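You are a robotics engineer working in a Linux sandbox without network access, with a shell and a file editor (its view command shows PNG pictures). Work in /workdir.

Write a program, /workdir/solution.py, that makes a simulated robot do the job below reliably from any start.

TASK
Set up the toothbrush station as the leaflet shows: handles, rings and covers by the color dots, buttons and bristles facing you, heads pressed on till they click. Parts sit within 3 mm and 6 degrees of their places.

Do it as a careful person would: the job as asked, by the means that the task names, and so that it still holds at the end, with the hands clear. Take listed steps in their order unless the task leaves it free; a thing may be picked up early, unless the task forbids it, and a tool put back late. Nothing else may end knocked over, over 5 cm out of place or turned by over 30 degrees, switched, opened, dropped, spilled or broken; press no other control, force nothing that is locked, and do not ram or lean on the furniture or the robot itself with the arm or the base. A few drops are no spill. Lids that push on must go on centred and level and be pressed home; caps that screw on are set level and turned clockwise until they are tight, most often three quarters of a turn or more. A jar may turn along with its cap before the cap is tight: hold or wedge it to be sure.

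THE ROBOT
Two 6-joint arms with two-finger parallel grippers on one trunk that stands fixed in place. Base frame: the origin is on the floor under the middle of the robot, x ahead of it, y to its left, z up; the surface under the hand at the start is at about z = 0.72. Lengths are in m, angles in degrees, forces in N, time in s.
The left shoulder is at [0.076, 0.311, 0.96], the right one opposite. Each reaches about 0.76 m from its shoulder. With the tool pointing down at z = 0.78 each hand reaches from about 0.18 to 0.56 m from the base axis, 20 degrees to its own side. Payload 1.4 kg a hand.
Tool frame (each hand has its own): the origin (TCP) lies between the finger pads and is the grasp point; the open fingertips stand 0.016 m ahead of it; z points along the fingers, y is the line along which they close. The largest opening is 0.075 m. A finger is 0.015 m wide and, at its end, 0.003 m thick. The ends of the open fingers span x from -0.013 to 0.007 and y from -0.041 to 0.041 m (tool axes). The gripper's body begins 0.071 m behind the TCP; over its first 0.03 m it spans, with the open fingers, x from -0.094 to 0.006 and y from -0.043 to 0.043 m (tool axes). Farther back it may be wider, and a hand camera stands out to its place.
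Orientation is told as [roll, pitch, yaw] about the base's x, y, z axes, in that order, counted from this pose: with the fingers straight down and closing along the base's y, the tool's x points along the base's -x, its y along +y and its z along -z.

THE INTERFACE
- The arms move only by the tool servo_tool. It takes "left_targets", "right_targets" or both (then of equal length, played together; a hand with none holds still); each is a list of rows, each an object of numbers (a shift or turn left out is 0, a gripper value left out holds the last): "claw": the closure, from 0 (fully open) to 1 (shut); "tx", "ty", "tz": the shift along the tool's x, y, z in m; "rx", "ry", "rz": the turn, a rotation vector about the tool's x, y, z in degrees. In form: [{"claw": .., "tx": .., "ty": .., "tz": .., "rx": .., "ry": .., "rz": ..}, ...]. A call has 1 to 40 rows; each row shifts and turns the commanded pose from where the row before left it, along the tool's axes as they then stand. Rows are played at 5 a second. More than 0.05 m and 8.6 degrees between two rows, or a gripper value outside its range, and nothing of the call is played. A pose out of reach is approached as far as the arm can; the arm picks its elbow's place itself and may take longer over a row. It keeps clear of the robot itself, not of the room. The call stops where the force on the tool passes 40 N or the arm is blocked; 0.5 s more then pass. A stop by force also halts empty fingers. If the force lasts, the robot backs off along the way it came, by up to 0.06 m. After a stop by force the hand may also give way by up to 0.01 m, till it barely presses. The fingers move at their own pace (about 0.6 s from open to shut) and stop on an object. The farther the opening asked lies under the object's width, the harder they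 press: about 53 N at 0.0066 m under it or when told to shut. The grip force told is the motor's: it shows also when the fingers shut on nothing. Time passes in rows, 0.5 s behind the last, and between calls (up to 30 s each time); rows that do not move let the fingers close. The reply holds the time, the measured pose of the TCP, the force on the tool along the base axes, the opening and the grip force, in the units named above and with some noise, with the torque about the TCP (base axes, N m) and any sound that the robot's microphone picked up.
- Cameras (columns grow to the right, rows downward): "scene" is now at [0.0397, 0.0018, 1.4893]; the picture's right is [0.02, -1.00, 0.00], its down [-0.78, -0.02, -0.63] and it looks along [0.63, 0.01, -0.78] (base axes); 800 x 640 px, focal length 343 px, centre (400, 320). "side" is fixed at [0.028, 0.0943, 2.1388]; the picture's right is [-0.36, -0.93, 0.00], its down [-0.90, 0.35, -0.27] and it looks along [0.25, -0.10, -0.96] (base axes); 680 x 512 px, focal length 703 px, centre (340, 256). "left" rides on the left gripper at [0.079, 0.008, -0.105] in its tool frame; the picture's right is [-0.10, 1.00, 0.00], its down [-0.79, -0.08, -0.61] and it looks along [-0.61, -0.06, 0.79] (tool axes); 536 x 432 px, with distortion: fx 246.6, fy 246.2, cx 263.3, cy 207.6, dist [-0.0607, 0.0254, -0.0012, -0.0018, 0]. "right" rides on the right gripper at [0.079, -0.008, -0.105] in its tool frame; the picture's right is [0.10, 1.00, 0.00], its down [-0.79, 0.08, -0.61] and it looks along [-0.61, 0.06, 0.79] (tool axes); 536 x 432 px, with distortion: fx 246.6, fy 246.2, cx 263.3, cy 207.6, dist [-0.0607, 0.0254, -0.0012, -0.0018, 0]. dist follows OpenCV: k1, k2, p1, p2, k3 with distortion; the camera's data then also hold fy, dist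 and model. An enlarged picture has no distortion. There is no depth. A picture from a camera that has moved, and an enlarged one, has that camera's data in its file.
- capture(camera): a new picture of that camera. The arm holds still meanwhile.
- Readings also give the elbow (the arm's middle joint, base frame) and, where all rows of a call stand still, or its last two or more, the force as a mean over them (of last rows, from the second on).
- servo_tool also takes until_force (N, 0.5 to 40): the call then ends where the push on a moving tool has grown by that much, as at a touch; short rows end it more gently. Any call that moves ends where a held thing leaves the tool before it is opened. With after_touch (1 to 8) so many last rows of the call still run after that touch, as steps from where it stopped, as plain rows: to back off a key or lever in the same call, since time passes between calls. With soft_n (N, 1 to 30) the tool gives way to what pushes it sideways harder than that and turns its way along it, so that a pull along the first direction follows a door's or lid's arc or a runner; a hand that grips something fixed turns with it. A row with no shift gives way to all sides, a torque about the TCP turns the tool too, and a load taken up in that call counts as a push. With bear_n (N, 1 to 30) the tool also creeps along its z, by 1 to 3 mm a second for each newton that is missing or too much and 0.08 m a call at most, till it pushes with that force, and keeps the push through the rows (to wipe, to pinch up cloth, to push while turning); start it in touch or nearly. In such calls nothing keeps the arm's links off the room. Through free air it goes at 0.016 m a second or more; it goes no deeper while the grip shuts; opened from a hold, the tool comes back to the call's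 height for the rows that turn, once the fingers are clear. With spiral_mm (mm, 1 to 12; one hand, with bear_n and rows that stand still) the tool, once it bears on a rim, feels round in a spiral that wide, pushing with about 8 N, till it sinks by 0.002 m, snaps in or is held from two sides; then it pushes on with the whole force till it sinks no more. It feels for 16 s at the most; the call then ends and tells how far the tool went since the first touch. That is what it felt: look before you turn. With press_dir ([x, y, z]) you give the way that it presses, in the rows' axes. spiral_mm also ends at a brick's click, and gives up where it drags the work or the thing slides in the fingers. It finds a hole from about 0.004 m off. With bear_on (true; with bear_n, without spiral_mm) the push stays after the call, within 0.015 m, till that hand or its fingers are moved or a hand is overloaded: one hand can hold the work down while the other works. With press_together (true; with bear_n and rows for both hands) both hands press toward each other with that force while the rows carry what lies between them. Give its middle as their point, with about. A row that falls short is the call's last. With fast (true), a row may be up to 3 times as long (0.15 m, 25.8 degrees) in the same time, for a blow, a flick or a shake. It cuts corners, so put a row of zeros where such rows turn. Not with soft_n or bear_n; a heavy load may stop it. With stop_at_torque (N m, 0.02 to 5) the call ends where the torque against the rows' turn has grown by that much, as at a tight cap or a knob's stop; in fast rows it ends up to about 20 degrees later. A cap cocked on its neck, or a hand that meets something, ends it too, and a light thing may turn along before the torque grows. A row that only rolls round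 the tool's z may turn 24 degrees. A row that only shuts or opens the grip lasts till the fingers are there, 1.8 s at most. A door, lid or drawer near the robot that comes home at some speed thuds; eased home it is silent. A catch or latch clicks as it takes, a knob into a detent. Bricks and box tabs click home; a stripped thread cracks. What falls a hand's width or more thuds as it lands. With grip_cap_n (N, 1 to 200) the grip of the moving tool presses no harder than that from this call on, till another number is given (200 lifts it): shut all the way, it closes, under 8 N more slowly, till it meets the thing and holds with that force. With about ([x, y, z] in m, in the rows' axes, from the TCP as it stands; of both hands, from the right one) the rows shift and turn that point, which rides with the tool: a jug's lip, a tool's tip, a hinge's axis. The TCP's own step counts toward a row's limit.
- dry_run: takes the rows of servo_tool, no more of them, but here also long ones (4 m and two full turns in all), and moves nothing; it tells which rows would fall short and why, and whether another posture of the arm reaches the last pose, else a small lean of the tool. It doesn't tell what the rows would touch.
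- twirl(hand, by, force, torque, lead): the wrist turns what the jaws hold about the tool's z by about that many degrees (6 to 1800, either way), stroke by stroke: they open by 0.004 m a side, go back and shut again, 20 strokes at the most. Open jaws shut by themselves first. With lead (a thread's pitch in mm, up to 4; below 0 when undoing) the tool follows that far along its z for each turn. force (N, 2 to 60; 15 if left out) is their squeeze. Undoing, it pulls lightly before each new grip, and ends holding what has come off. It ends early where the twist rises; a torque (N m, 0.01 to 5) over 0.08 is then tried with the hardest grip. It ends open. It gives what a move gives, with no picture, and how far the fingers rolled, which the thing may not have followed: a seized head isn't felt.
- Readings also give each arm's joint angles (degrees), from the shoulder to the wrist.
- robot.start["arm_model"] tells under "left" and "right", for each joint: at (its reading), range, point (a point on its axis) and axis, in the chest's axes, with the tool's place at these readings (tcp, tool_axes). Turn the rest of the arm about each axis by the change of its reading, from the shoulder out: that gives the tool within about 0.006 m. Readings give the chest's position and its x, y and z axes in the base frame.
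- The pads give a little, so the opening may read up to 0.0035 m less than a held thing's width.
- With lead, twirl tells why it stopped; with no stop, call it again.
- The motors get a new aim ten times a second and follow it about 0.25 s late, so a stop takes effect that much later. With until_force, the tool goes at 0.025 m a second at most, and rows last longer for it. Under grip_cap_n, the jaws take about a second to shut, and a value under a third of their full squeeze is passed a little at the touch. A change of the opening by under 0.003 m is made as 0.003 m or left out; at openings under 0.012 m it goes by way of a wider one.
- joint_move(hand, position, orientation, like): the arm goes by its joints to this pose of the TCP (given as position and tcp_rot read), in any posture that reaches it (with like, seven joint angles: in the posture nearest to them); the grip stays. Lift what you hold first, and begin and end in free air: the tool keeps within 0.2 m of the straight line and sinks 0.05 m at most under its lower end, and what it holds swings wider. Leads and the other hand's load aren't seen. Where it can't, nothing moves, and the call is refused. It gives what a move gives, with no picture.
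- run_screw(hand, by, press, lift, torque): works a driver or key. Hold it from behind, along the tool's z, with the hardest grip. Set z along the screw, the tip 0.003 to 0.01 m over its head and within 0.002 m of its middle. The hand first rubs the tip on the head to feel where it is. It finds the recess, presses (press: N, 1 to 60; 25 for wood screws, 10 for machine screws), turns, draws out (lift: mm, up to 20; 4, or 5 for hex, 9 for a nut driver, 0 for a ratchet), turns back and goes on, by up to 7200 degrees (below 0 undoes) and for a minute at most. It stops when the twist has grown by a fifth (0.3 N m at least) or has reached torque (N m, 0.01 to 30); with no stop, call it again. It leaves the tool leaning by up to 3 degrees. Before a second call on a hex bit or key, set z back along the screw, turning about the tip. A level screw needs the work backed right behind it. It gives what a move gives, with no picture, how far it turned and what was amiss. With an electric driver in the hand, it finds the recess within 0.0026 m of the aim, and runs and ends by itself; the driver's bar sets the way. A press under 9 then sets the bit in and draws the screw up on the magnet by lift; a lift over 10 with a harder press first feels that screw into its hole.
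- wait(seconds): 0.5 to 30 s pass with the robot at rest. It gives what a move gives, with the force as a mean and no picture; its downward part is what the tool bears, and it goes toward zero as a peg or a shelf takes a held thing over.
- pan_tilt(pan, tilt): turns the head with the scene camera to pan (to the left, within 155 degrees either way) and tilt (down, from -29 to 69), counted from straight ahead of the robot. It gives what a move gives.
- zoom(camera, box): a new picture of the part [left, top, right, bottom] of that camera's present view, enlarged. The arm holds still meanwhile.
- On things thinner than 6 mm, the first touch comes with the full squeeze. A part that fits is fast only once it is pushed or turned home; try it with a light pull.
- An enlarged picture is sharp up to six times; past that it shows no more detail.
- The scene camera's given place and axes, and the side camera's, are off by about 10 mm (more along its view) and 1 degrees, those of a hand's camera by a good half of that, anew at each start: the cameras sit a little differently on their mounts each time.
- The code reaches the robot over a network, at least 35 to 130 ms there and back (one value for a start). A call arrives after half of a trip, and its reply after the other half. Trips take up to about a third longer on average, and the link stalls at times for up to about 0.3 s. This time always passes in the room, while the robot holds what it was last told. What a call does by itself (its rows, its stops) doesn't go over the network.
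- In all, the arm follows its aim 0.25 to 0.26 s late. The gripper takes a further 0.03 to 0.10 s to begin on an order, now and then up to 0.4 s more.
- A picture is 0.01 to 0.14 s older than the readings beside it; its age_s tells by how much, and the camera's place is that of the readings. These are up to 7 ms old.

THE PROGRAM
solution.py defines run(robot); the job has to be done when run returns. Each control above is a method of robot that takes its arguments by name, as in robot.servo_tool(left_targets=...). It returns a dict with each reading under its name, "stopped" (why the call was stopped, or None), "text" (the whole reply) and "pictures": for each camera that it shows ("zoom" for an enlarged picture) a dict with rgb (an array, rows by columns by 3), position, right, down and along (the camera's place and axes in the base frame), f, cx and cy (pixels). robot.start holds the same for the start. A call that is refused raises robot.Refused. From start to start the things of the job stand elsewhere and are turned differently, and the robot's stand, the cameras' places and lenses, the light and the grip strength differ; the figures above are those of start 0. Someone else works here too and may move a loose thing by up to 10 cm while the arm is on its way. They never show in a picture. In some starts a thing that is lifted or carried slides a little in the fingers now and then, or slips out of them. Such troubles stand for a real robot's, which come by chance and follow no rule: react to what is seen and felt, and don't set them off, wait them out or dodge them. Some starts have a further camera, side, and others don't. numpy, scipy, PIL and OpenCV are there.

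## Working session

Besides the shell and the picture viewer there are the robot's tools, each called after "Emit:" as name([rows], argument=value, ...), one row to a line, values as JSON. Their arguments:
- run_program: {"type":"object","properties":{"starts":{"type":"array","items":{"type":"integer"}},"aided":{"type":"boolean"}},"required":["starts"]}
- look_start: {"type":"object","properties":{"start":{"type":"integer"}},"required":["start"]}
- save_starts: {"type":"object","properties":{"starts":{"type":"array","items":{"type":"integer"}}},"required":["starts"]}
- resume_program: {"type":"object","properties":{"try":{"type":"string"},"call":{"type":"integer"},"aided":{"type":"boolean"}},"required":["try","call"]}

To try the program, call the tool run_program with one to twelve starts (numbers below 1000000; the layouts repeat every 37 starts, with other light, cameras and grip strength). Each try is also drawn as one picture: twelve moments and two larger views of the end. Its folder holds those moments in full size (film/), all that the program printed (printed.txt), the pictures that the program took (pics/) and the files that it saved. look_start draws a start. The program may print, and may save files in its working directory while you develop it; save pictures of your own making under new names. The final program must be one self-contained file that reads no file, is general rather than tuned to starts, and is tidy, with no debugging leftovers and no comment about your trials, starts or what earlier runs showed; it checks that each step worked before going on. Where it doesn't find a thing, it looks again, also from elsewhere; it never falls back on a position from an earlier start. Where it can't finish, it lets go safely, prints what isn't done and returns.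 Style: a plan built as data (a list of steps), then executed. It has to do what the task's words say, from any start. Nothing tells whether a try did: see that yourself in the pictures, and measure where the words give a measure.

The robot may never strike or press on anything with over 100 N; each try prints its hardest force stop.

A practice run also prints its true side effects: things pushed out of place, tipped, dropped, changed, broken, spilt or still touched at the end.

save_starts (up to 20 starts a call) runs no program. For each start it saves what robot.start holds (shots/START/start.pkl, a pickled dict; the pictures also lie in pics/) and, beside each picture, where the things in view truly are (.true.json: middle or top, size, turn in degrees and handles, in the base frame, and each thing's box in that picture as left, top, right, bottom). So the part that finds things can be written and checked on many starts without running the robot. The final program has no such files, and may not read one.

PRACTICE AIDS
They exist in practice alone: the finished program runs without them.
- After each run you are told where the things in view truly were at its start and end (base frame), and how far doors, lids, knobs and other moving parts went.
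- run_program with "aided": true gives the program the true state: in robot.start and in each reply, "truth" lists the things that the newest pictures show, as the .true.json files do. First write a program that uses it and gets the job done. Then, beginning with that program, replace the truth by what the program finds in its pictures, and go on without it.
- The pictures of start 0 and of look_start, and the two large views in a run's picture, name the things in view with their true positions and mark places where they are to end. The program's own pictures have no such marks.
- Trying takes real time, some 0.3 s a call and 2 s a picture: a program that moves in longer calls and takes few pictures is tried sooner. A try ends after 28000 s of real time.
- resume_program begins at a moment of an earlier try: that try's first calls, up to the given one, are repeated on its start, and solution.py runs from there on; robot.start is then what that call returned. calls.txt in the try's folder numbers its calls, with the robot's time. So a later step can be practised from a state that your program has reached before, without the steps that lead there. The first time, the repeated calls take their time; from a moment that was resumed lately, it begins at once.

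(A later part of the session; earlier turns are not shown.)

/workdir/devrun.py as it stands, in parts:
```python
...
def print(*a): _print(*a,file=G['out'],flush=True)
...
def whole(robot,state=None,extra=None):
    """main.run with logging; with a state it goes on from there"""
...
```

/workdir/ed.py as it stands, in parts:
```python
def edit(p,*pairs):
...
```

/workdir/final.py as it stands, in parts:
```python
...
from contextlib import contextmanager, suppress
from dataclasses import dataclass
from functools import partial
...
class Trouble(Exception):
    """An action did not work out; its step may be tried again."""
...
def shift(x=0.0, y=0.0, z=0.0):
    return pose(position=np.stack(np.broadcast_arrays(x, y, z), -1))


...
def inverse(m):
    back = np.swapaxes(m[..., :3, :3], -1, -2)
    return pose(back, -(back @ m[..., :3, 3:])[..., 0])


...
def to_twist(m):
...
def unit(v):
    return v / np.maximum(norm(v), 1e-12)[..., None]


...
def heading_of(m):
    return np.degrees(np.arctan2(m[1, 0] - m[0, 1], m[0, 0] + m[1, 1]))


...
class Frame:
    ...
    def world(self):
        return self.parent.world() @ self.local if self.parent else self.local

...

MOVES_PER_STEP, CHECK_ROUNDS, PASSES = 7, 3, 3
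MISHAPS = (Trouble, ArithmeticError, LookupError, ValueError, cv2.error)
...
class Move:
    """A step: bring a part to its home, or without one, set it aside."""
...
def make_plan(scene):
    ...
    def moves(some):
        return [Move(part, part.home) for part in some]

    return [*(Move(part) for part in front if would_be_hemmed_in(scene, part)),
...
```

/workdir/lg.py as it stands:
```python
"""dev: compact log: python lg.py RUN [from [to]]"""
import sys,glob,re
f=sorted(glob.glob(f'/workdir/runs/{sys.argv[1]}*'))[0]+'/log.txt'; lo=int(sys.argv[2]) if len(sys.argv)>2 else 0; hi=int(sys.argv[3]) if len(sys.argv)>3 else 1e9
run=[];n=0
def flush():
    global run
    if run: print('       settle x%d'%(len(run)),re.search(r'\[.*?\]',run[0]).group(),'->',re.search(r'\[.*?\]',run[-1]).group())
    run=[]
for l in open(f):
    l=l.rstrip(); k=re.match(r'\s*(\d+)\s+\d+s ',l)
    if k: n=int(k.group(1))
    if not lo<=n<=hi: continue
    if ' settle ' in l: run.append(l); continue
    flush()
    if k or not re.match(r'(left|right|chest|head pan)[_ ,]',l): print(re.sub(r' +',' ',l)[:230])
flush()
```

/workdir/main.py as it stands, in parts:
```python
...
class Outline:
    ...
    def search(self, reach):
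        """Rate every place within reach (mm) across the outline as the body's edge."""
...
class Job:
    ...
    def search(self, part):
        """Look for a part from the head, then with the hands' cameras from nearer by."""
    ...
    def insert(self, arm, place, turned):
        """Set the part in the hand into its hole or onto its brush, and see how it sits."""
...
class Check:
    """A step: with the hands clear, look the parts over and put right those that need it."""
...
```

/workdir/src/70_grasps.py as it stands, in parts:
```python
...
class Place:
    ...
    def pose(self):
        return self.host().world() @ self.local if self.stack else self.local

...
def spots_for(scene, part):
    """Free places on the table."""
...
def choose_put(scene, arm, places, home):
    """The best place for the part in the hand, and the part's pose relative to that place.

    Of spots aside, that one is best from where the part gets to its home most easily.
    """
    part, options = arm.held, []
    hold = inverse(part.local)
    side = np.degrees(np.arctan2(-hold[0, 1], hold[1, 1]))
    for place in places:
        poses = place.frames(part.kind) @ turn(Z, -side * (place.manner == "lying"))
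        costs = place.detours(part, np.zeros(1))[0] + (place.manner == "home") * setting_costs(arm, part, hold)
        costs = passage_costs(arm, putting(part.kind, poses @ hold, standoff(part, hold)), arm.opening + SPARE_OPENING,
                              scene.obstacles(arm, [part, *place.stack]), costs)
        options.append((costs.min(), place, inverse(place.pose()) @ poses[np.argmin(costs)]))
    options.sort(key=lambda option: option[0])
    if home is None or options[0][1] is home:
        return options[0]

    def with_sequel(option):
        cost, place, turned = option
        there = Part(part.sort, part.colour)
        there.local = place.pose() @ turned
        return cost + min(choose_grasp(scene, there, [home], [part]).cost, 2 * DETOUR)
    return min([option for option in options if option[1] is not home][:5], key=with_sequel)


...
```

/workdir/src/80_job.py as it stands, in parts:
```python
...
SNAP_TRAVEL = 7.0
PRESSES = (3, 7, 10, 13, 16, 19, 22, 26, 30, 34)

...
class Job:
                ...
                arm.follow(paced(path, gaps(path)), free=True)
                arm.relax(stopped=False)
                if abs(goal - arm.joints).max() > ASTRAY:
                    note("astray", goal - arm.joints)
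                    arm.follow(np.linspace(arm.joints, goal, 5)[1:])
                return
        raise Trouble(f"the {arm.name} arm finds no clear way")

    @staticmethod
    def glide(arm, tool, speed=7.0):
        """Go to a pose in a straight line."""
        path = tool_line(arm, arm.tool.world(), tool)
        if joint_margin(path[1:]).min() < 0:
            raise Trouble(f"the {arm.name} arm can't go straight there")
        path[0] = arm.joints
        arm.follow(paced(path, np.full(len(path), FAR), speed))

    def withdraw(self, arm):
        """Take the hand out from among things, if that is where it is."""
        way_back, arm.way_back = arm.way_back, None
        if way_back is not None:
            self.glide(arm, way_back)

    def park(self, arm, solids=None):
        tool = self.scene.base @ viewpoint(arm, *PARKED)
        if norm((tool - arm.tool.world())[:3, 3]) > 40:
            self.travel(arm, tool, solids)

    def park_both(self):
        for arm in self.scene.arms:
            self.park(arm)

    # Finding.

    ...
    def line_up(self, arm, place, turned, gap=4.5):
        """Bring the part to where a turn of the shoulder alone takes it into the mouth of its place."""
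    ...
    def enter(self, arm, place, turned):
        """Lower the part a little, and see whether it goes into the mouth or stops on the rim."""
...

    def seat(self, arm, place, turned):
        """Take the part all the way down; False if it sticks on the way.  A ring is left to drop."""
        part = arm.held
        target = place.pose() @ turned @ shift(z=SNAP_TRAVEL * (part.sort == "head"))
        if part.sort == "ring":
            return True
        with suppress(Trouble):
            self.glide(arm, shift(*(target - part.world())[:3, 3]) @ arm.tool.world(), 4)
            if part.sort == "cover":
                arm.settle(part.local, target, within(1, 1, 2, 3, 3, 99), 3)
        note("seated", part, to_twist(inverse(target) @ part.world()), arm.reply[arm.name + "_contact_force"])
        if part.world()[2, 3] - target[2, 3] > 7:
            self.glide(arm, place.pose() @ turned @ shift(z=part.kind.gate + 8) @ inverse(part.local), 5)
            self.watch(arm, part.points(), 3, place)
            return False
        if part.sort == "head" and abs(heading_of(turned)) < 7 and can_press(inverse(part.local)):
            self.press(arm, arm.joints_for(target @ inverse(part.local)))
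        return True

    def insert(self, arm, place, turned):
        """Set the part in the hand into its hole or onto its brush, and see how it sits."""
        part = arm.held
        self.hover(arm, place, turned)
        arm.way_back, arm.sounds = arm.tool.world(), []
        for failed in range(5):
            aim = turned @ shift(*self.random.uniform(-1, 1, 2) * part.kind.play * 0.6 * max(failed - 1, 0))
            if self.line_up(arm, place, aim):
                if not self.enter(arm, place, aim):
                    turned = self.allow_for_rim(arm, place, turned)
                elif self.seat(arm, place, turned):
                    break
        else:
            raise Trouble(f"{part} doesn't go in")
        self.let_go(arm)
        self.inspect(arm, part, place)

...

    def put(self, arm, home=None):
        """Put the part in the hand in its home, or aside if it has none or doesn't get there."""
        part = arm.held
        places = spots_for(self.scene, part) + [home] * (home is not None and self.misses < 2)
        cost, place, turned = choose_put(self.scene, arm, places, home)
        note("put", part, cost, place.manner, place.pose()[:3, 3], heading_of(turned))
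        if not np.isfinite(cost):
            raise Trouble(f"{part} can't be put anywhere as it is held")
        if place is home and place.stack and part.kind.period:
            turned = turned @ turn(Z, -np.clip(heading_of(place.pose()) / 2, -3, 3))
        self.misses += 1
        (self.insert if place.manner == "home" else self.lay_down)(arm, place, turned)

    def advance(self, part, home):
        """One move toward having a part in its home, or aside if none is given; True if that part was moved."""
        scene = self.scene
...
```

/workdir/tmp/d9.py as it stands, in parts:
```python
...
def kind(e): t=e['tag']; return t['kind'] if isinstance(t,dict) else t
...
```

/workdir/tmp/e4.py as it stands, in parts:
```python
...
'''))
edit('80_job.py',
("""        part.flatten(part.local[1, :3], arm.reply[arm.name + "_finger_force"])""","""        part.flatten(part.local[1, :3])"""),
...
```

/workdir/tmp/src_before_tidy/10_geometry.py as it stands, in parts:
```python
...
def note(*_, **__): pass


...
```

```bash
cd /workdir; python - <<'EOF'
from ed import edit
edit('80_job.py',
('''PRESSES = (''','''AIM_OFFSETS = (0, 0, 1.5, -1.5, 3, -3, 4.5, -4.5)       # along the line of sight, in units of a part's play
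LAST_RESORT_DROP = 25.0
PRESSES = ('''),
(('''    @staticmethod
    def allow_for_rim(''','''    def seat('''),'''    @staticmethod
    def sighted(arm, gate):
        """The foot of the part in the hand, and the direction from there to the camera, in a gate's frame."""
        foot, eye = ((inverse(gate) @ frame.world())[:3, 3] for frame in (arm.held, arm.camera))
        return foot, unit(eye - foot)

    def allow_for_rim(self, arm, place, turned):
        """A part that rests on the rim but seems to be over it is misjudged along the line of sight: aim off."""
        foot, sight = self.sighted(arm, place.pose() @ turned @ shift(z=arm.held.kind.gate))
        return turned @ shift(*sight * sight[2] / (sight[2] ** 2 + 0.05) * foot[2] * (0 < foot[2] < 4))

    def aim_off(self, arm, place, turned, offset):
        """A pose for another try: nearer to the camera or farther, where it judges worst, and a little aside."""
        toward = unit(self.sighted(arm, place.pose() @ turned)[1] * (1, 1, 0))
        aside = np.cross(Z, toward) * self.random.uniform(-0.7, 0.7) * bool(offset)
        return turned @ shift(*(offset * toward + aside) * arm.held.kind.play)

'''),
('''        for failed in range(5):
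            aim = turned @ shift(*self.random.uniform(-1, 1, 2) * part.kind.play * 0.6 * max(failed - 1, 0))
            if self.line_up(arm, place, aim):
                if not self.enter(arm, place, aim):
                    turned = self.allow_for_rim(arm, place, turned)
                elif self.seat(arm, place, turned):
                    break
''','''        allowed = turned
        for offset in AIM_OFFSETS:
            aim = self.aim_off(arm, place, allowed, offset)
            note("aim", part, offset, to_twist(inverse(turned) @ aim), self.sighted(arm, place.pose() @ turned)[1] * 10)
            if self.line_up(arm, place, aim):
                if not self.enter(arm, place, aim):
                    allowed = self.allow_for_rim(arm, place, turned)
                elif self.seat(arm, place, aim):
                    break
'''),
(('''    def put(self, arm, home=None):''','''        if place is home and place.stack'''),'''    def put(self, arm, home=None):
        """Put the part in the hand in its home, or aside if it has none or doesn't get there.

        If the hand can't reach down to the table as it holds the part, it lets go a little above it.
        """
        part, homes, spots = arm.held, [home] if home else [], spots_for(self.scene, arm.held)
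        raised = [replace(spot, local=shift(z=LAST_RESORT_DROP) @ spot.local) for spot in spots]
        for places in filter(None, (spots + homes * (self.misses < 2), homes * (self.misses < 4), raised)):
            cost, place, turned = choose_put(self.scene, arm, places, home)
            note("put", part, cost, place.manner, place.pose()[:3, 3], heading_of(turned))
            if np.isfinite(cost):
                break
        else:
            raise Trouble(f"{part} can't be put anywhere as it is held")
'''))
edit('10_geometry.py',('from dataclasses import dataclass','from dataclasses import dataclass, replace'))
edit('70_grasps.py',('''    if home is None or options[0][1] is home:
''','''    if home is None or options[0][1] is home or not np.isfinite(options[0][0]):
'''))
edit('90_plan.py',('MOVES_PER_STEP, CHECK_ROUNDS, PASSES = 7, 3, 3','MOVES_PER_STEP, CHECK_ROUNDS, PASSES = 6, 3, 2'),
('''        return [Move(part, part.home) for part in some]
''','''        """A move for each part, and a second turn for any that isn't in place when the others are."""
        return 2 * [Move(part, part.home) for part in some]
'''))
EOF
python build.py; awk 'length>120' final.py; grep -n "def enter" -A16 final.py; grep -n "def seat" -A20 final.py
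```

```text
2151:    def enter(self, arm, place, turned):
2152-        """Lower the part a little, and see whether it goes into the mouth or stops on the rim."""
2153-        part = arm.held
2154-        gate = place.pose() @ turned @ shift(z=part.kind.gate)
2155-        for depth in (3, 5):
2156-            arm.sink(part.local, gate[2, 3] - depth)
2157-            with suppress(*[Trouble] * (part.sort == "ring")):
2158-                self.watch(arm, apply(gate, corners((-22, 22), (-22, 22), (-10, 40))), 0.8, place)
2159-            sunk = gate[2, 3] - part.world()[2, 3]
2160-            if part.sort == "ring" or not 1 < sunk < 2.2:
2161-                break
2162-        return sunk > (0.5 if part.sort == "ring" else 2.2)
2163-
2164-    @staticmethod
2165-    def sighted(arm, gate):
2166-        """The foot of the part in the hand, and the direction from there to the camera, in a gate's frame."""
2167-        foot, eye = ((inverse(gate) @ frame.world())[:3, 3] for frame in (arm.held, arm.camera))
2181:    def seat(self, arm, place, turned):
2182-        """Take the part all the way down; False if it sticks on the way.  A ring is left to drop."""
2183-        part = arm.held
2184-        target = place.pose() @ turned @ shift(z=SNAP_TRAVEL * (part.sort == "head"))
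2185-        if part.sort == "ring":
2186-            return True
2187-        with suppress(Trouble):
2188-            self.glide(arm, shift(*(target - part.world())[:3, 3]) @ arm.tool.world(), 4)
2189-            if part.sort == "cover":
2190-                arm.settle(part.local, target, within(1, 1, 2, 3, 3, 99), 3)
2191-        if part.world()[2, 3] - target[2, 3] > 7:
2192-            self.glide(arm, place.pose() @ turned @ shift(z=part.kind.gate + 8) @ inverse(part.local), 5)
2193-            self.watch(arm, part.points(), 3, place)
2194-            return False
2195-        if part.sort == "head" and abs(heading_of(turned)) < 7 and can_press(inverse(part.local)):
2196-            self.press(arm, arm.joints_for(target @ inverse(part.local)))
2197-        return True
2198-
2199-    def insert(self, arm, place, turned):
2200-        """Set the part in the hand into its hole or onto its brush, and see how it sits."""
2201-        part = arm.held
```

```bash
cd /workdir; cat > solution.py <<'EOF'
import sys; sys.path.insert(0,'/workdir')
import devrun
m=devrun.m; full=m.make_plan
def short(scene):
    plan=full(scene); n=next(i for i,s in enumerate(plan) if isinstance(s,m.Move) and s.part.sort=='head')
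    return plan[:n]+[m.Check([])]
m.make_plan=short
def run(robot): devrun.whole(robot)
EOF
cp solution.py tmp/solution_rings.py
```

```text
(no output)
```

Emit:
run_program(starts=[28,65,102,139,14,51], aided=true)

```text
start 28: the program ran to its end; ended at 600 s after 509 calls; force stops 0; side effects: none; picture: runs/030_start28/film.png
truly, at the start (base frame, m): blue toothbrush handle middle [0.45, -0.344, 0.745], turned -90.0 degrees; blue name ring middle [0.629, 0.11, 0.743], turned -90.0 degrees; blue bristle cover middle [0.651, -0.44, 0.747], turned 89.0 degrees; green toothbrush handle middle [0.451, 0.271, 0.745], turned -90.0 degrees; green name ring middle [0.629, -0.302, 0.743], turned -90.0 degrees; green bristle cover middle [0.575, 0.229, 0.747], turned 20.0 degrees; pink toothbrush handle middle [0.451, 0.206, 0.745], turned -90.0 degrees; pink name ring middle [0.629, -0.25, 0.743], turned -90.0 degrees; pink bristle cover middle [0.544, 0.351, 0.733], turned 11.0 degrees; yellow toothbrush handle middle [0.45, -0.411, 0.745], turned -90.0 degrees; yellow name ring middle [0.629, 0.162, 0.743], turned -90.0 degrees; yellow bristle cover middle [0.567, -0.365, 0.747], turned -90.0 degrees; small toothpaste tube middle [0.467, 0.097, 0.781], turned 149.0 degrees; purple floss case middle [0.577, 0.047, 0.757], turned 46.0 degrees; red sand timer middle [0.429, -0.251, 0.767], turned -116.0 degrees; teal rinse cup middle [0.6, -0.117, 0.756], turned -94.0 degrees
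truly, at the end (base frame, m): blue toothbrush handle middle [0.487, 0.023, 0.813], turned -90.0 degrees; blue name ring middle [0.487, 0.024, 0.865], turned -140.0 degrees; blue bristle cover middle [0.651, -0.44, 0.747], turned 89.0 degrees; green toothbrush handle middle [0.487, -0.039, 0.813], turned -90.0 degrees; green name ring middle [0.488, -0.039, 0.865], turned -55.0 degrees; green bristle cover middle [0.575, 0.229, 0.747], turned 20.0 degrees; pink toothbrush handle middle [0.487, -0.101, 0.813], turned -89.0 degrees; pink name ring middle [0.487, -0.101, 0.865], turned -90.0 degrees; pink bristle cover middle [0.544, 0.351, 0.733], turned 11.0 degrees; yellow toothbrush handle middle [0.487, -0.163, 0.813], turned -91.0 degrees; yellow name ring middle [0.486, -0.163, 0.865], turned -52.0 degrees; yellow bristle cover middle [0.567, -0.365, 0.747], turned -90.0 degrees; small toothpaste tube middle [0.455, 0.467, 0.769], turned -150.0 degrees; purple floss case middle [0.577, 0.047, 0.757], turned 46.0 degrees; red sand timer middle [0.429, -0.251, 0.767], turned -116.0 degrees; teal rinse cup middle [0.6, -0.117, 0.756], turned -94.0 degrees
Not in place: the tube, the cup, the floss, the timer, the blue cover, the green cover, the pink cover, the yellow cover, the green head, the blue head, the pink head, the yellow head.

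start 65: the program ran to its end; ended at 725 s after 588 calls; force stops 0; side effects: none; picture: runs/030_start65/film.png
truly, at the start (base frame, m): blue toothbrush handle middle [0.45, -0.344, 0.745], turned -90.0 degrees; blue name ring middle [0.629, 0.11, 0.743], turned -90.0 degrees; blue bristle cover middle [0.651, -0.44, 0.747], turned 89.0 degrees; green toothbrush handle middle [0.451, 0.271, 0.745], turned -90.0 degrees; green name ring middle [0.629, -0.302, 0.743], turned -90.0 degrees; green bristle cover middle [0.575, 0.229, 0.747], turned 20.0 degrees; pink toothbrush handle middle [0.451, 0.206, 0.745], turned -90.0 degrees; pink name ring middle [0.629, -0.25, 0.743], turned -90.0 degrees; pink bristle cover middle [0.544, 0.351, 0.733], turned 11.0 degrees; yellow toothbrush handle middle [0.45, -0.411, 0.745], turned -90.0 degrees; yellow name ring middle [0.629, 0.162, 0.743], turned -90.0 degrees; yellow bristle cover middle [0.567, -0.365, 0.747], turned -90.0 degrees; small toothpaste tube middle [0.467, 0.097, 0.781], turned 149.0 degrees; purple floss case middle [0.577, 0.047, 0.757], turned 46.0 degrees; red sand timer middle [0.429, -0.251, 0.767], turned -116.0 degrees; teal rinse cup middle [0.6, -0.117, 0.756], turned -94.0 degrees
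truly, at the end (base frame, m): blue toothbrush handle middle [0.487, 0.023, 0.813], turned -90.0 degrees; blue name ring middle [0.487, 0.023, 0.865], turned -123.0 degrees; blue bristle cover middle [0.651, -0.44, 0.747], turned 89.0 degrees; green toothbrush handle middle [0.487, -0.039, 0.813], turned -90.0 degrees; green name ring middle [0.487, -0.039, 0.865], turned -59.0 degrees; green bristle cover middle [0.575, 0.229, 0.747], turned 20.0 degrees; pink toothbrush handle middle [0.487, -0.101, 0.813], turned -90.0 degrees; pink name ring middle [0.487, -0.101, 0.865], turned -91.0 degrees; pink bristle cover middle [0.544, 0.351, 0.733], turned 11.0 degrees; yellow toothbrush handle middle [0.487, -0.163, 0.813], turned -101.0 degrees; yellow name ring middle [0.487, -0.164, 0.865], turned -55.0 degrees; yellow bristle cover middle [0.567, -0.365, 0.747], turned -90.0 degrees; small toothpaste tube middle [0.455, 0.464, 0.769], turned -151.0 degrees; purple floss case middle [0.577, 0.047, 0.757], turned 46.0 degrees; red sand timer middle [0.429, -0.251, 0.767], turned -116.0 degrees; teal rinse cup middle [0.6, -0.117, 0.756], turned -94.0 degrees
Not in place: the tube, the cup, the floss, the timer, the blue cover, the green cover, the pink cover, the yellow cover, the blue head, the pink head, the yellow head, the green head.

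start 102: the program ran to its end; ended at 807 s after 655 calls; force stops 0; side effects: none; picture: runs/030_start102/film.png
truly, at the start (base frame, m): blue toothbrush handle middle [0.45, -0.344, 0.745], turned -90.0 degrees; blue name ring middle [0.629, 0.11, 0.743], turned -90.0 degrees; blue bristle cover middle [0.651, -0.44, 0.747], turned 89.0 degrees; green toothbrush handle middle [0.451, 0.271, 0.745], turned -90.0 degrees; green name ring middle [0.629, -0.302, 0.743], turned -90.0 degrees; green bristle cover middle [0.575, 0.229, 0.747], turned 20.0 degrees; pink toothbrush handle middle [0.451, 0.206, 0.745], turned -90.0 degrees; pink name ring middle [0.629, -0.25, 0.743], turned -90.0 degrees; pink bristle cover middle [0.544, 0.351, 0.733], turned 11.0 degrees; yellow toothbrush handle middle [0.45, -0.411, 0.745], turned -90.0 degrees; yellow name ring middle [0.629, 0.162, 0.743], turned -90.0 degrees; yellow bristle cover middle [0.567, -0.365, 0.747], turned -90.0 degrees; small toothpaste tube middle [0.467, 0.097, 0.781], turned 149.0 degrees; purple floss case middle [0.577, 0.047, 0.757], turned 46.0 degrees; red sand timer middle [0.429, -0.251, 0.767], turned -116.0 degrees; teal rinse cup middle [0.6, -0.117, 0.756], turned -94.0 degrees
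truly, at the end (base frame, m): blue toothbrush handle middle [0.487, 0.023, 0.813], turned -90.0 degrees; blue name ring middle [0.488, 0.023, 0.865], turned -136.0 degrees; blue bristle cover middle [0.651, -0.44, 0.747], turned 89.0 degrees; green toothbrush handle middle [0.487, -0.039, 0.813], turned -89.0 degrees; green name ring middle [0.487, -0.039, 0.865], turned -91.0 degrees; green bristle cover middle [0.575, 0.229, 0.747], turned 20.0 degrees; pink toothbrush handle middle [0.487, -0.101, 0.813], turned -89.0 degrees; pink name ring middle [0.488, -0.101, 0.865], turned -95.0 degrees; pink bristle cover middle [0.544, 0.351, 0.733], turned 11.0 degrees; yellow toothbrush handle middle [0.487, -0.164, 0.813], turned -93.0 degrees; yellow name ring middle [0.487, -0.163, 0.865], turned -47.0 degrees; yellow bristle cover middle [0.567, -0.365, 0.747], turned -90.0 degrees; small toothpaste tube middle [0.455, 0.463, 0.769], turned -164.0 degrees; purple floss case middle [0.577, 0.047, 0.757], turned 46.0 degrees; red sand timer middle [0.429, -0.251, 0.767], turned -116.0 degrees; teal rinse cup middle [0.6, -0.117, 0.756], turned -94.0 degrees
Not in place: the tube, the cup, the floss, the timer, the blue cover, the green cover, the pink cover, the yellow cover, the yellow head, the green head, the pink head, the blue head.

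start 139: the program ran to its end; ended at 766 s after 608 calls; force stops 0; side effects: none; picture: runs/030_start139/film.png
truly, at the start (base frame, m): blue toothbrush handle middle [0.45, -0.344, 0.745], turned -90.0 degrees; blue name ring middle [0.629, 0.11, 0.743], turned -90.0 degrees; blue bristle cover middle [0.651, -0.44, 0.747], turned 89.0 degrees; green toothbrush handle middle [0.451, 0.271, 0.745], turned -90.0 degrees; green name ring middle [0.629, -0.302, 0.743], turned -90.0 degrees; green bristle cover middle [0.575, 0.229, 0.747], turned 20.0 degrees; pink toothbrush handle middle [0.451, 0.206, 0.745], turned -90.0 degrees; pink name ring middle [0.629, -0.25, 0.743], turned -90.0 degrees; pink bristle cover middle [0.544, 0.351, 0.733], turned 11.0 degrees; yellow toothbrush handle middle [0.45, -0.411, 0.745], turned -90.0 degrees; yellow name ring middle [0.629, 0.162, 0.743], turned -90.0 degrees; yellow bristle cover middle [0.567, -0.365, 0.747], turned -90.0 degrees; small toothpaste tube middle [0.467, 0.097, 0.781], turned 149.0 degrees; purple floss case middle [0.577, 0.047, 0.757], turned 46.0 degrees; red sand timer middle [0.429, -0.251, 0.767], turned -116.0 degrees; teal rinse cup middle [0.6, -0.117, 0.756], turned -94.0 degrees
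truly, at the end (base frame, m): blue toothbrush handle middle [0.487, 0.023, 0.813], turned -88.0 degrees; blue name ring middle [0.487, 0.023, 0.865], turned -120.0 degrees; blue bristle cover middle [0.651, -0.44, 0.747], turned 89.0 degrees; green toothbrush handle middle [0.487, -0.039, 0.813], turned -89.0 degrees; green name ring middle [0.488, -0.039, 0.865], turned -95.0 degrees; green bristle cover middle [0.575, 0.229, 0.747], turned 20.0 degrees; pink toothbrush handle middle [0.487, -0.101, 0.813], turned -90.0 degrees; pink name ring middle [0.487, -0.101, 0.865], turned -94.0 degrees; pink bristle cover middle [0.544, 0.351, 0.733], turned 11.0 degrees; yellow toothbrush handle middle [0.487, -0.164, 0.813], turned -95.0 degrees; yellow name ring middle [0.487, -0.163, 0.865], turned -53.0 degrees; yellow bristle cover middle [0.567, -0.365, 0.747], turned -90.0 degrees; small toothpaste tube middle [0.455, 0.465, 0.769], turned -150.0 degrees; purple floss case middle [0.577, 0.047, 0.757], turned 46.0 degrees; red sand timer middle [0.429, -0.251, 0.767], turned -116.0 degrees; teal rinse cup middle [0.6, -0.117, 0.756], turned -94.0 degrees
Not in place: the tube, the cup, the floss, the timer, the blue cover, the green cover, the pink cover, the yellow cover, the yellow head, the pink head, the green head, the blue head.

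start 14: the program ran to its end; ended at 591 s after 496 calls; force stops 0; side effects: none; picture: runs/030_start14/film.png
truly, at the start (base frame, m): blue toothbrush handle middle [0.4, -0.144, 0.745], turned -90.0 degrees; blue name ring middle [0.579, 0.31, 0.743], turned -90.0 degrees; blue bristle cover middle [0.605, -0.248, 0.747], turned 145.0 degrees; green toothbrush handle middle [0.401, 0.471, 0.745], turned -90.0 degrees; green name ring middle [0.579, -0.102, 0.743], turned -90.0 degrees; green bristle cover middle [0.517, 0.425, 0.747], turned -90.0 degrees; pink toothbrush handle middle [0.401, 0.406, 0.745], turned -90.0 degrees; pink name ring middle [0.579, -0.05, 0.743], turned -90.0 degrees; pink bristle cover middle [0.572, 0.49, 0.747], turned -139.0 degrees; yellow toothbrush handle middle [0.4, -0.211, 0.745], turned -90.0 degrees; yellow name ring middle [0.579, 0.362, 0.743], turned -90.0 degrees; yellow bristle cover middle [0.517, -0.165, 0.747], turned -90.0 degrees; small toothpaste tube middle [0.423, 0.311, 0.781], turned 180.0 degrees; purple floss case middle [0.536, -0.014, 0.757], turned 152.0 degrees; red sand timer middle [0.603, 0.249, 0.767], turned 83.0 degrees; teal rinse cup middle [0.671, -0.124, 0.744], turned 23.0 degrees
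truly, at the end (base frame, m): blue toothbrush handle middle [0.437, 0.223, 0.813], turned -89.0 degrees; blue name ring middle [0.437, 0.223, 0.865], turned -82.0 degrees; blue bristle cover middle [0.605, -0.248, 0.747], turned 145.0 degrees; green toothbrush handle middle [0.437, 0.161, 0.813], turned -91.0 degrees; green name ring middle [0.438, 0.161, 0.865], turned -120.0 degrees; green bristle cover middle [0.517, 0.425, 0.747], turned -90.0 degrees; pink toothbrush handle middle [0.437, 0.099, 0.813], turned -90.0 degrees; pink name ring middle [0.437, 0.098, 0.865], turned -140.0 degrees; pink bristle cover middle [0.572, 0.49, 0.747], turned -139.0 degrees; yellow toothbrush handle middle [0.437, 0.037, 0.813], turned -90.0 degrees; yellow name ring middle [0.436, 0.037, 0.865], turned -104.0 degrees; yellow bristle cover middle [0.517, -0.165, 0.747], turned -90.0 degrees; small toothpaste tube middle [0.423, 0.311, 0.781], turned 180.0 degrees; purple floss case middle [0.536, -0.014, 0.757], turned 152.0 degrees; red sand timer middle [0.603, 0.249, 0.767], turned 83.0 degrees; teal rinse cup middle [0.671, -0.124, 0.744], turned 23.0 degrees
Not in place: the tube, the cup, the floss, the timer, the blue cover, the green cover, the pink cover, the yellow cover, the yellow head, the pink head, the green head, the blue head.

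start 51: the program ran to its end; ended at 484 s after 385 calls; force stops 0; side effects: none; picture: runs/030_start51/film.png
truly, at the start (base frame, m): blue toothbrush handle middle [0.4, -0.144, 0.745], turned -90.0 degrees; blue name ring middle [0.579, 0.31, 0.743], turned -90.0 degrees; blue bristle cover middle [0.605, -0.248, 0.747], turned 145.0 degrees; green toothbrush handle middle [0.401, 0.471, 0.745], turned -90.0 degrees; green name ring middle [0.579, -0.102, 0.743], turned -90.0 degrees; green bristle cover middle [0.517, 0.425, 0.747], turned -90.0 degrees; pink toothbrush handle middle [0.401, 0.406, 0.745], turned -90.0 degrees; pink name ring middle [0.579, -0.05, 0.743], turned -90.0 degrees; pink bristle cover middle [0.572, 0.49, 0.747], turned -139.0 degrees; yellow toothbrush handle middle [0.4, -0.211, 0.745], turned -90.0 degrees; yellow name ring middle [0.579, 0.362, 0.743], turned -90.0 degrees; yellow bristle cover middle [0.517, -0.165, 0.747], turned -90.0 degrees; small toothpaste tube middle [0.423, 0.311, 0.781], turned 180.0 degrees; purple floss case middle [0.536, -0.014, 0.757], turned 152.0 degrees; red sand timer middle [0.603, 0.249, 0.767], turned 83.0 degrees; teal rinse cup middle [0.671, -0.124, 0.744], turned 23.0 degrees
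truly, at the end (base frame, m): blue toothbrush handle middle [0.437, 0.223, 0.813], turned -91.0 degrees; blue name ring middle [0.437, 0.223, 0.865], turned -83.0 degrees; blue bristle cover middle [0.605, -0.248, 0.747], turned 145.0 degrees; green toothbrush handle middle [0.437, 0.161, 0.813], turned -90.0 degrees; green name ring middle [0.437, 0.161, 0.865], turned -125.0 degrees; green bristle cover middle [0.517, 0.425, 0.747], turned -90.0 degrees; pink toothbrush handle middle [0.437, 0.099, 0.813], turned -89.0 degrees; pink name ring middle [0.437, 0.098, 0.865], turned -152.0 degrees; pink bristle cover middle [0.572, 0.49, 0.747], turned -139.0 degrees; yellow toothbrush handle middle [0.437, 0.037, 0.813], turned -90.0 degrees; yellow name ring middle [0.437, 0.037, 0.865], turned -87.0 degrees; yellow bristle cover middle [0.517, -0.165, 0.747], turned -90.0 degrees; small toothpaste tube middle [0.423, 0.311, 0.781], turned 180.0 degrees; purple floss case middle [0.536, -0.014, 0.757], turned 152.0 degrees; red sand timer middle [0.603, 0.249, 0.767], turned 83.0 degrees; teal rinse cup middle [0.671, -0.124, 0.744], turned 23.0 degrees
Not in place: the tube, the cup, the floss, the timer, the blue cover, the green cover, the pink cover, the yellow cover, the pink head, the yellow head, the green head, the blue head.
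```

```bash
cd /workdir; for s in 28 65 102 139 14 51; do echo == $s; grep -h "GRASP.*ring\|aim.*ring\|lowered.*ring\|put.*ring\|TROUBLE\|placed.*ring" runs/030_start$s/log.txt | python -c "
import sys,re
out=''
for l in sys.stdin:
    l=l.strip()
    if 'GRASP' in l: out+='\n'+re.sub(r' +\d+s GRASP| open.*','',l)
    elif ' put ' in l: out+=' PUT '+l.split('ring')[1].split('[')[0]
    elif ' aim ' in l:
        m=re.search(r'ring (\S+) \[(.*?)\] \[(.*?)\]',l); v=m[2].split(); out+=f' | o{m[1]} ({v[0]},{v[1]},{v[2]})'+(f' sight {m[3]}' if out.count('sight')<out.count('PUT') else '')
    elif 'lowered' in l: out+=' ->'+','.join(l.split('[')[1].split()[:3])
    elif 'TROUBLE' in l: out+=' '+l
print(out)"; done
```

```text
== 28

268 green ring right cost 4.6 pitch 30 side -15 z 14 PUT  0.8 home  | o0 (0.0,0.0,0.0) sight -8.8 2.4 4.0 ->0.3,-0.6,-1.5
309 yellow ring left cost 12.8 pitch 50 side -60 z 10 PUT  3.0 home  | o0 (0.0,0.0,0.0) sight -4.7 8.8 0.2 ->0.6,-3.0,-0.2 | o0 (0.0,0.0,0.0) ->-0.2,0.0,-2.1
395 blue ring left cost 37.8 pitch 40 side -60 z 12
424 blue ring left cost 13.4 pitch 40 side -0 z 12 436   525s TROUBLE the blue ring doesn't show in the hand PUT  1.1 home  | o0 (0.0,0.0,0.0) sight -9.8 0.3 2.0 ->-0.6,0.1,-3.0
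462 pink ring right cost 4.5 pitch 30 side -45 z 12 PUT  0.8 home  | o0 (0.0,0.0,0.0) sight -6.6 6.3 4.1 ->-0.7,0.5,-2.6
== 65
 56    77s TROUBLE the green handle has moved
280 yellow ring left cost 14.0 pitch 50 side -60 z 10 PUT  3.1 home  | o0 (0.0,0.0,0.0) sight -4.4 8.9 1.1 ->-0.6,-1.4,1.6 | o0 (-0.9,2.0,0.2) | o1.5 (-1.1,3.0,0.2) ->1.4,-3.4,-1.0
387 green ring right cost 4.6 pitch 30 side -15 z 14 PUT  0.8 home  | o0 (0.0,0.0,0.0) sight -8.6 2.2 4.7 ->-0.3,-0.4,-2.2
431 pink ring right cost 4.6 pitch 30 side -45 z 14 PUT  0.8 home  | o0 (0.0,0.0,0.0) sight -6.5 5.9 4.7 ->-0.5,0.3,-2.3
468 blue ring left cost 38.6 pitch 40 side -60 z 12
499 blue ring left cost 13.6 pitch 40 side -0 z 12 PUT  1.4 home  | o0 (0.0,0.0,0.0) sight -9.7 0.3 2.4 ->2.0,-0.3,-0.3 | o0 (0.0,0.0,0.0) ->1.6,-0.3,-0.1 | o1.5 (-0.9,-0.3,0.0) ->1.8,-0.6,-0.1 | o-1.5 (0.9,-0.1,0.0) ->2.2,-0.1,-0.8
== 102
 54    75s TROUBLE the green handle has moved
329 yellow ring left cost 9.9 pitch 50 side -60 z 10 PUT  2.9 home  | o0 (0.0,0.0,0.0) sight -4.6 8.9 0.6 ->0.9,-2.1,0.4 | o0 (-0.2,0.4,0.0) ->0.5,-2.1,0.5 | o1.5 (-0.6,1.5,0.1) ->1.0,-2.5,0.5 | o-1.5 (-0.3,-0.2,0.1) ->0.9,-2.7,0.7 | o3 (-0.8,2.6,0.1) ->1.2,-2.7,-0.7
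471 green ring right cost 4.6 pitch 30 side 15 z 14 PUT  0.9 home  | o0 (0.0,0.0,0.0) sight -8.6 -2.8 4.3 ->-0.6,-0.3,-2.3
506 pink ring right cost 4.6 pitch 30 side 15 z 14 PUT  0.8 home  | o0 (0.0,0.0,0.0) sight -8.5 -2.8 4.5 ->-0.8,-0.2,-3.5
543 blue ring left cost 37.9 pitch 40 side -15 z 11
577 blue ring left cost 13.9 pitch 40 side -0 z 12 PUT  1.0 home  | o0 (0.0,0.0,0.0) sight -9.6 0.7 2.7 ->2.7,0.0,0.2 | o0 (-0.6,0.0,0.2) ->3.0,-0.1,-0.7
== 139
 58    83s TROUBLE the green handle has moved 99   145s TROUBLE the green handle has moved
333 green ring right cost 4.7 pitch 30 side 15 z 14 PUT  0.9 home  | o0 (0.0,0.0,0.0) sight -8.4 -3.5 4.2 ->0.7,0.2,-0.0 | o0 (0.0,0.0,0.0) ->0.7,0.2,0.3 | o1.5 (-1.2,-0.7,0.2) ->0.2,-0.0,-1.2
407 yellow ring left cost 10.1 pitch 50 side -60 z 10 PUT  3.0 home  | o0 (0.0,0.0,0.0) sight -4.5 8.9 1.0 ->1.7,-3.0,0.9 | o0 (-0.5,0.9,0.1) ->1.7,-2.5,-0.6
485 blue ring left cost 48.4 pitch 40 side -60 z 12
516 blue ring left cost 13.7 pitch 40 side -0 z 12 PUT  1.0 home  | o0 (0.0,0.0,0.0) sight -9.6 0.7 2.9 ->0.8,-0.3,-2.0
564 pink ring right cost 4.6 pitch 30 side 15 z 14 PUT  0.9 home  | o0 (0.0,0.0,0.0) sight -8.2 -3.4 4.6 ->-0.8,0.0,-2.4
== 14

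238 green ring right cost 6.4 pitch 40 side 60 z 12 PUT  1.8 home  | o0 (0.0,0.0,0.0) sight -4.0 -8.9 2.3 ->-0.2,-0.5,-2.5
288 yellow ring left cost 3.4 pitch 20 side -45 z 14 PUT  0.7 home  | o0 (0.0,0.0,0.0) sight -5.3 6.0 6.0 ->-0.4,0.6,-3.9
327 blue ring left cost 3.5 pitch 20 side -15 z 14 PUT  0.5 home  | o0 (0.0,0.0,0.0) sight -7.5 2.6 6.1 ->0.4,0.4,0.6 | o0 (-0.7,0.2,0.6) ->-0.2,-0.1,-0.4 | o1.5 (-1.0,0.5,0.2) ->0.3,-0.4,0.2 | o-1.5 (0.4,-0.2,0.3) ->0.4,-0.3,0.5 | o3 (-2.7,0.8,0.7) ->0.8,-0.3,-0.5 | o-3 (1.5,0.1,0.3) ->1.6,-0.7,0.9 | o4.5 (-4.1,0.6,1.1) ->3.1,-1.1,-0.9
454 pink ring right cost 7.6 pitch 40 side 75 z 12 PUT  1.6 home  | o0 (0.0,0.0,0.0) sight -1.8 -9.6 2.3 ->0.2,0.8,-1.0
== 51

223 green ring right cost 6.4 pitch 40 side 60 z 12 PUT  1.8 home  | o0 (0.0,0.0,0.0) sight -4.3 -8.5 3.0 ->-0.3,-0.5,-2.4
256 yellow ring left cost 3.4 pitch 20 side -15 z 14 PUT  0.7 home  | o0 (0.0,0.0,0.0) sight -7.9 2.2 5.7 ->0.1,-0.1,-1.9
301 pink ring right cost 7.5 pitch 40 side 75 z 12 PUT  1.8 home  | o0 (0.0,0.0,0.0) sight -1.9 -9.5 2.3 ->-0.1,-0.0,-1.5
343 blue ring left cost 3.5 pitch 20 side -135 z 14 PUT  0.5 home  | o0 (0.0,0.0,0.0) sight 5.7 5.5 6.1 ->-0.1,0.4,-2.5
```

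```bash
cd /workdir; python lg.py 030_start102 329 425 | cut -c1-215 | sed 's/yellow //g' | head -70
```

```text
 329 454s GRASP ring left cost 9.9 pitch 50 side -60 z 10 open 34 cpu 40
 330 455s travel left 28 16.3
 334 461s look ring 0.81/63 | tool [-0.3 1.3 -0.1 -0.1 -0.0 0.0] ring [-3.4 -0.6 1.6 0.2 -0.1 0.0]
       settle x2 [-1.1 2.6 0.0 -0.1 -0.1 -0.1] -> [-0.4 0.4 0.1 0.2 0.1 -0.3]
 337 465s look ring 0.89/40 | tool [0.7 0.8 -0.4 -0.1 0.0 -0.1] ring [-0.6 -1.1 0.3 0.1 -0.0 -0.0]
       settle x6 [1.1 2.2 -2.6 -0.1 0.0 -0.1] -> [-0.3 -0.5 -0.5 0.0 -0.0 0.0]
 344 474s gripped ring 18.1 10.9
 346 476s look ring 1.00/23 | tool [0.0 0.0 0.0 0.0 0.0 0.0] ring [0.0 0.1 -0.0 1.4 0.5 -0.0]
 346 476s put ring 2.9 home [30.0 -93.0 100.0] 30.0
 346 476s travel left 28 10.3
 350 482s look st 1.00/251 ring 0.91/22 handle 0.93/222 | tool [2.6 -1.2 -1.2 0.1 0.6 0.2] ring [-0.0 0.1 -0.1 0.5 0.4 -0.0] handle [0.0 0.1 -0.0 0.0 0.5 -0.0]
       settle x3 [-3.4 0.5 -0.1 0.5 0.0 -0.0] -> [0.3 -0.7 0.4 -0.0 -0.5 0.0]
 353 486s aim ring 0 [0.0 0.0 0.0 0.0 0.0 0.0] [-4.6 8.9 0.6]
       settle x5 [-3.1 0.4 0.2 -0.1 0.0 -0.0] -> [0.1 -0.5 0.6 -0.2 -0.3 0.0]
 361 494s look st 1.00/191 ring 0.88/23 handle 0.87/127 | tool [0.4 -0.4 -0.1 0.0 0.1 0.1] ring [0.0 0.0 0.0 -0.0 -0.0 0.0] handle [-0.1 0.0 -0.0 -0.0 0.0 0.0]
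       settle x2 [-0.9 0.2 0.5 -0.1 -0.3 -0.0] -> [-0.3 -0.0 0.6 -0.2 -0.3 0.0]
 364 496s look st 1.00/191 ring 0.93/23 handle 0.85/129 | tool [0.2 -0.1 -0.1 -0.0 0.0 0.0] ring [-0.0 0.0 0.0 0.0 -0.0 -0.0] handle [-0.0 0.0 -0.0 -0.0 0.1 -0.0]
       settle x2 [-0.9 0.2 0.6 -0.2 -0.3 0.0] -> [0.4 -0.0 0.6 -0.3 -0.2 0.0]
 367 497s look st 1.00/191 ring 0.92/23 handle 0.85/129 | tool [0.1 -0.3 -0.2 0.0 0.0 0.0] ring [-0.0 0.0 -0.0 0.0 -0.0 0.0] handle [-0.0 0.0 -0.1 -0.0 0.1 -0.0]
       settle x1 [-0.4 0.2 0.6 -0.3 -0.3 0.0] -> [-0.4 0.2 0.6 -0.3 -0.3 0.0]
 367 497s lined up ring [-0.1 -0.8 6.6 -0.6 -0.5 0.8]
 372 503s look st 1.00/169 ring 0.87/23 handle 0.75/101 | tool [-1.2 0.1 -0.3 -0.0 -0.2 -0.1] ring [0.0 -0.0 0.0 -0.2 -0.1 0.0] handle [0.0 -0.0 -0.0 0.0 -0.0 -0.0]
 372 503s lowered ring [0.9 -2.1 0.4 -0.7 -0.7 0.9]
 372 503s aim ring 0 [-0.2 0.4 0.0 0.0 0.0 0.0] [-4.5 8.9 0.5]
       settle x6 [-1.2 -2.2 -0.1 -0.0 -0.0 -0.0] -> [-0.0 -0.1 -0.4 -0.0 0.2 0.0]
 381 512s look st 1.00/191 ring 0.81/23 handle 0.71/132 | tool [-0.5 -0.5 0.3 0.1 -0.1 -0.0] ring [-0.0 0.0 0.0 0.1 0.0 -0.0] handle [-0.0 0.0 0.0 -0.1 -0.2 0.0]
       settle x2 [0.0 -2.1 -0.3 0.0 0.2 0.0] -> [-0.3 -0.0 -0.7 0.3 0.2 0.0]
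 384 513s look st 1.00/191 ring 0.89/23 handle 0.72/129 | tool [0.3 0.0 0.3 0.0 0.0 -0.0] ring [0.1 -0.0 -0.0 -0.1 -0.1 0.0] handle [-0.1 0.0 0.1 -0.1 -0.2 -0.0]
       settle x2 [0.3 -1.1 -0.8 0.3 0.2 0.0] -> [0.8 0.0 -1.0 0.4 0.2 0.0]
 387 515s look st 0.99/197 ring 0.90/23 handle 0.74/124 | tool [0.3 -0.2 0.1 0.0 0.0 0.0] ring [0.0 -0.1 0.0 -0.0 -0.0 0.0] handle [-0.0 0.0 0.0 -0.1 -0.1 -0.0]
       settle x1 [0.4 -0.7 -1.1 0.5 0.2 0.0] -> [0.4 -0.7 -1.1 0.5 0.2 0.0]
 387 515s lined up ring [0.2 -0.5 0.5 0.9 0.5 0.5]
 392 520s look st 1.00/178 ring 0.86/23 handle 0.78/117 | tool [-0.4 0.9 -0.0 -0.1 -0.0 -0.1] ring [-0.0 0.0 -0.0 0.0 0.0 -0.0] handle [0.0 -0.0 -0.0 0.2 -0.1 -0.0]
 392 520s lowered ring [0.5 -2.1 0.5 0.6 0.3 0.5]
 392 520s aim ring 1.5 [-0.6 1.5 0.1 0.0 0.0 0.0] [-4.4 8.9 0.8]
       settle x2 [0.9 -1.5 -0.1 0.1 0.0 0.0] -> [-0.2 -0.3 -0.3 0.1 0.2 0.0]
 397 525s look st 1.00/192 ring 0.89/23 handle 0.86/133 | tool [1.0 0.6 0.5 -0.1 0.1 0.0] ring [0.0 -0.0 0.0 0.0 -0.0 -0.0] handle [-0.1 0.0 0.0 -0.0 -0.1 -0.0]
       settle x6 [1.0 -0.2 -0.7 0.3 0.3 0.0] -> [-0.5 -0.1 -1.0 0.3 0.4 0.0]
 404 531s look st 1.00/192 ring 0.85/23 handle 0.81/116 | tool [-0.1 0.4 0.2 -0.1 -0.0 0.0] ring [-0.0 0.1 0.0 0.0 0.0 -0.0] handle [-0.0 -0.0 0.0 -0.1 -0.1 -0.0]
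       settle x1 [0.3 -0.2 -1.0 0.4 0.3 0.0] -> [0.3 -0.2 -1.0 0.4 0.3 0.0]
 404 531s lined up ring [0.2 -0.3 1.0 0.8 0.7 0.3]
 409 537s look st 1.00/178 ring 0.82/23 handle 0.72/110 | tool [-1.4 -0.0 -0.4 0.0 -0.2 -0.1] ring [-0.0 0.0 -0.1 -0.1 -0.0 0.0] handle [0.0 -0.0 -0.1 0.0 -0.1 0.0]
 409 537s lowered ring [1.0 -2.5 0.5 0.1 0.5 0.3]
 409 537s aim ring -1.5 [-0.3 -0.2 0.1 0.0 0.0 0.0] [-4.4 9.0 0.7]
       settle x3 [4.0 2.4 -0.3 -0.0 0.0 0.0] -> [0.1 0.0 -0.3 -0.1 0.0 -0.0]
 415 542s look st 1.00/190 ring 0.90/23 handle 0.74/130 | tool [1.5 -0.7 0.2 0.1 0.2 0.0] ring [-0.0 -0.0 0.0 -0.0 -0.0 0.0] handle [-0.0 0.0 0.0 0.0 0.0 -0.1]
       settle x2 [-1.7 0.2 -0.7 -0.0 0.1 -0.0] -> [0.4 -0.5 -0.8 -0.1 -0.0 -0.0]
 418 543s look st 1.00/190 ring 0.93/23 handle 0.80/121 | tool [0.1 -0.5 -0.0 0.0 0.0 0.0] ring [0.0 -0.0 0.0 0.0 0.0 -0.0] handle [-0.0 0.0 -0.0 -0.1 0.1 -0.0]
       settle x2 [-0.9 -1.0 -0.8 -0.1 -0.1 -0.0] -> [-0.2 -0.6 -0.8 0.0 -0.3 -0.0]
 421 545s look st 1.00/186 ring 0.94/23 handle 0.82/118 | tool [0.0 -0.3 -0.0 0.0 -0.0 -0.0] ring [0.0 -0.0 -0.0 0.0 0.0 -0.0] handle [-0.0 0.0 -0.0 -0.0 -0.0 -0.1]
       settle x5 [-0.6 -0.9 -0.8 0.0 -0.3 -0.0] -> [1.5 0.1 -0.7 0.0 -0.5 -0.0]
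```

```bash
cd /workdir; python lg.py 030_start14 327 400 | cut -c1-215 | sed 's/blue //g' | grep -v settle | head -40
```

```text
 327 416s GRASP ring left cost 3.5 pitch 20 side -15 z 14 open 34 cpu 32
 328 417s travel left 28 11.9
 332 422s look ring 0.95/88 | tool [0.4 -0.3 0.0 0.1 0.1 -0.0] ring [1.2 0.2 -0.6 0.1 0.0 0.0]
 334 425s look ring 0.94/86 | tool [0.5 0.5 -0.0 -0.0 0.1 -0.0] ring [0.3 -0.7 0.0 -0.0 -0.1 0.0]
 337 429s gripped ring 18.4 13.7
 339 431s look ring 0.44/68 | tool [0.0 0.0 0.0 0.0 0.0 0.0] ring [1.8 0.4 1.3 1.7 -1.4 -0.0]
 339 431s look ring 0.29/65 | tool [0.0 0.0 0.0 0.0 0.0 0.0] ring [0.1 -0.4 3.2 -1.6 7.9 -0.0]
 339 431s put ring 0.5 home [30.0 93.0 100.0] 0.0
 339 431s travel left 28 12.3
 343 436s look st 1.00/634 ring 0.48/94 handle 0.85/448 | tool [0.2 -0.1 -1.4 0.3 0.0 -0.1] ring [-0.4 0.5 0.6 0.0 -0.8 0.0] handle [0.3 0.3 0.2 -0.1 0.1 -0.3]
 343 436s look st 1.00/642 ring 0.84/89 handle 0.85/446 | tool [0.2 -0.6 -1.5 0.0 0.0 -0.2] ring [-2.5 -0.9 2.1 -13.6 4.2 -0.0] handle [1.1 0.6 0.3 0.1 -0.5 -0.5]
 346 441s aim ring 0 [0.0 0.0 0.0 0.0 0.0 0.0] [-7.5 2.6 6.1]
 350 446s look st 0.99/585 ring 0.88/77 handle 0.83/349 | tool [0.3 -0.3 -0.1 0.2 0.1 -0.0] ring [0.2 -0.0 -0.1 -0.2 0.0 0.0] handle [0.2 0.1 -0.1 0.0 -0.0 0.0]
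 357 452s look st 0.99/585 ring 0.90/77 handle 0.84/357 | tool [0.1 0.4 0.0 -0.0 0.0 -0.1] ring [0.0 -0.0 -0.0 -0.1 0.0 0.0] handle [0.1 0.0 -0.0 0.0 -0.1 0.1]
 357 452s lined up ring [1.0 0.1 5.1 -0.1 0.3 -1.8]
 362 457s look st 0.99/512 ring 0.91/71 handle 0.81/333 | tool [-0.2 0.1 -0.2 -0.0 -0.1 -0.1] ring [-0.0 -0.0 0.0 -0.1 -0.0 -0.0] handle [0.1 0.0 -0.1 0.0 0.1 0.1]
 362 457s lowered ring [0.4 0.4 0.6 0.0 1.0 -1.8]
 362 457s aim ring 0 [-0.7 0.2 0.6 0.0 0.0 0.0] [-7.8 1.6 6.0]
 367 461s look st 0.99/587 ring 0.90/73 handle 0.82/342 | tool [0.3 -0.1 0.2 0.0 0.0 -0.0] ring [0.1 0.0 -0.0 -0.1 0.0 0.0] handle [-0.0 -0.0 0.0 0.0 -0.1 0.2]
 367 461s lined up ring [0.3 -0.3 2.3 -0.5 0.6 -0.5]
 372 466s look st 0.99/512 ring 0.89/68 handle 0.82/324 | tool [-0.3 0.1 -0.1 0.0 -0.1 -0.0] ring [-0.1 0.1 0.1 -0.1 -0.0 -0.0] handle [0.0 0.0 -0.0 0.0 0.0 0.2]
 372 466s lowered ring [-0.2 -0.1 -0.4 -0.5 1.0 -0.5]
 372 466s aim ring 1.5 [-1.0 0.5 0.2 0.0 0.0 0.0] [-7.8 1.5 6.0]
 381 474s look st 0.99/591 ring 0.94/72 handle 0.83/344 | tool [0.2 -0.4 -0.1 0.1 0.1 0.0] ring [0.1 -0.0 -0.0 -0.0 0.1 0.0] handle [0.0 0.0 -0.0 -0.0 -0.0 -0.0]
 381 474s lined up ring [0.8 -0.5 3.1 -0.2 0.4 -0.1]
 386 480s look st 0.99/517 ring 0.87/70 handle 0.81/328 | tool [-0.2 0.4 -0.2 -0.0 -0.0 -0.1] ring [-0.1 0.0 0.1 0.1 0.3 0.1] handle [0.0 -0.0 -0.0 0.0 0.0 0.1]
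 386 480s lowered ring [0.3 -0.4 0.2 0.1 1.2 0.0]
 386 480s aim ring -1.5 [0.4 -0.2 0.3 0.0 0.0 0.0] [-7.9 1.4 6.0]
 394 487s look st 0.99/565 ring 0.90/74 handle 0.82/345 | tool [0.4 -0.5 0.2 0.0 0.1 0.1] ring [0.1 -0.0 -0.1 -0.0 -0.0 -0.0] handle [0.0 -0.0 -0.0 -0.0 -0.0 0.1]
 394 487s lined up ring [0.5 -0.2 1.9 -0.1 0.6 -0.8]
 399 492s look st 0.99/506 ring 0.92/70 handle 0.82/336 | tool [-0.4 0.6 -0.2 -0.1 -0.1 -0.1] ring [0.0 -0.0 -0.1 -0.0 -0.1 -0.0] handle [0.1 -0.0 -0.0 0.0 0.0 0.1]
 399 492s lowered ring [0.4 -0.3 0.5 0.1 0.7 -0.8]
 399 492s aim ring 3 [-2.7 0.8 0.7 0.0 0.0 0.0] [-7.9 1.5 6.0]
```

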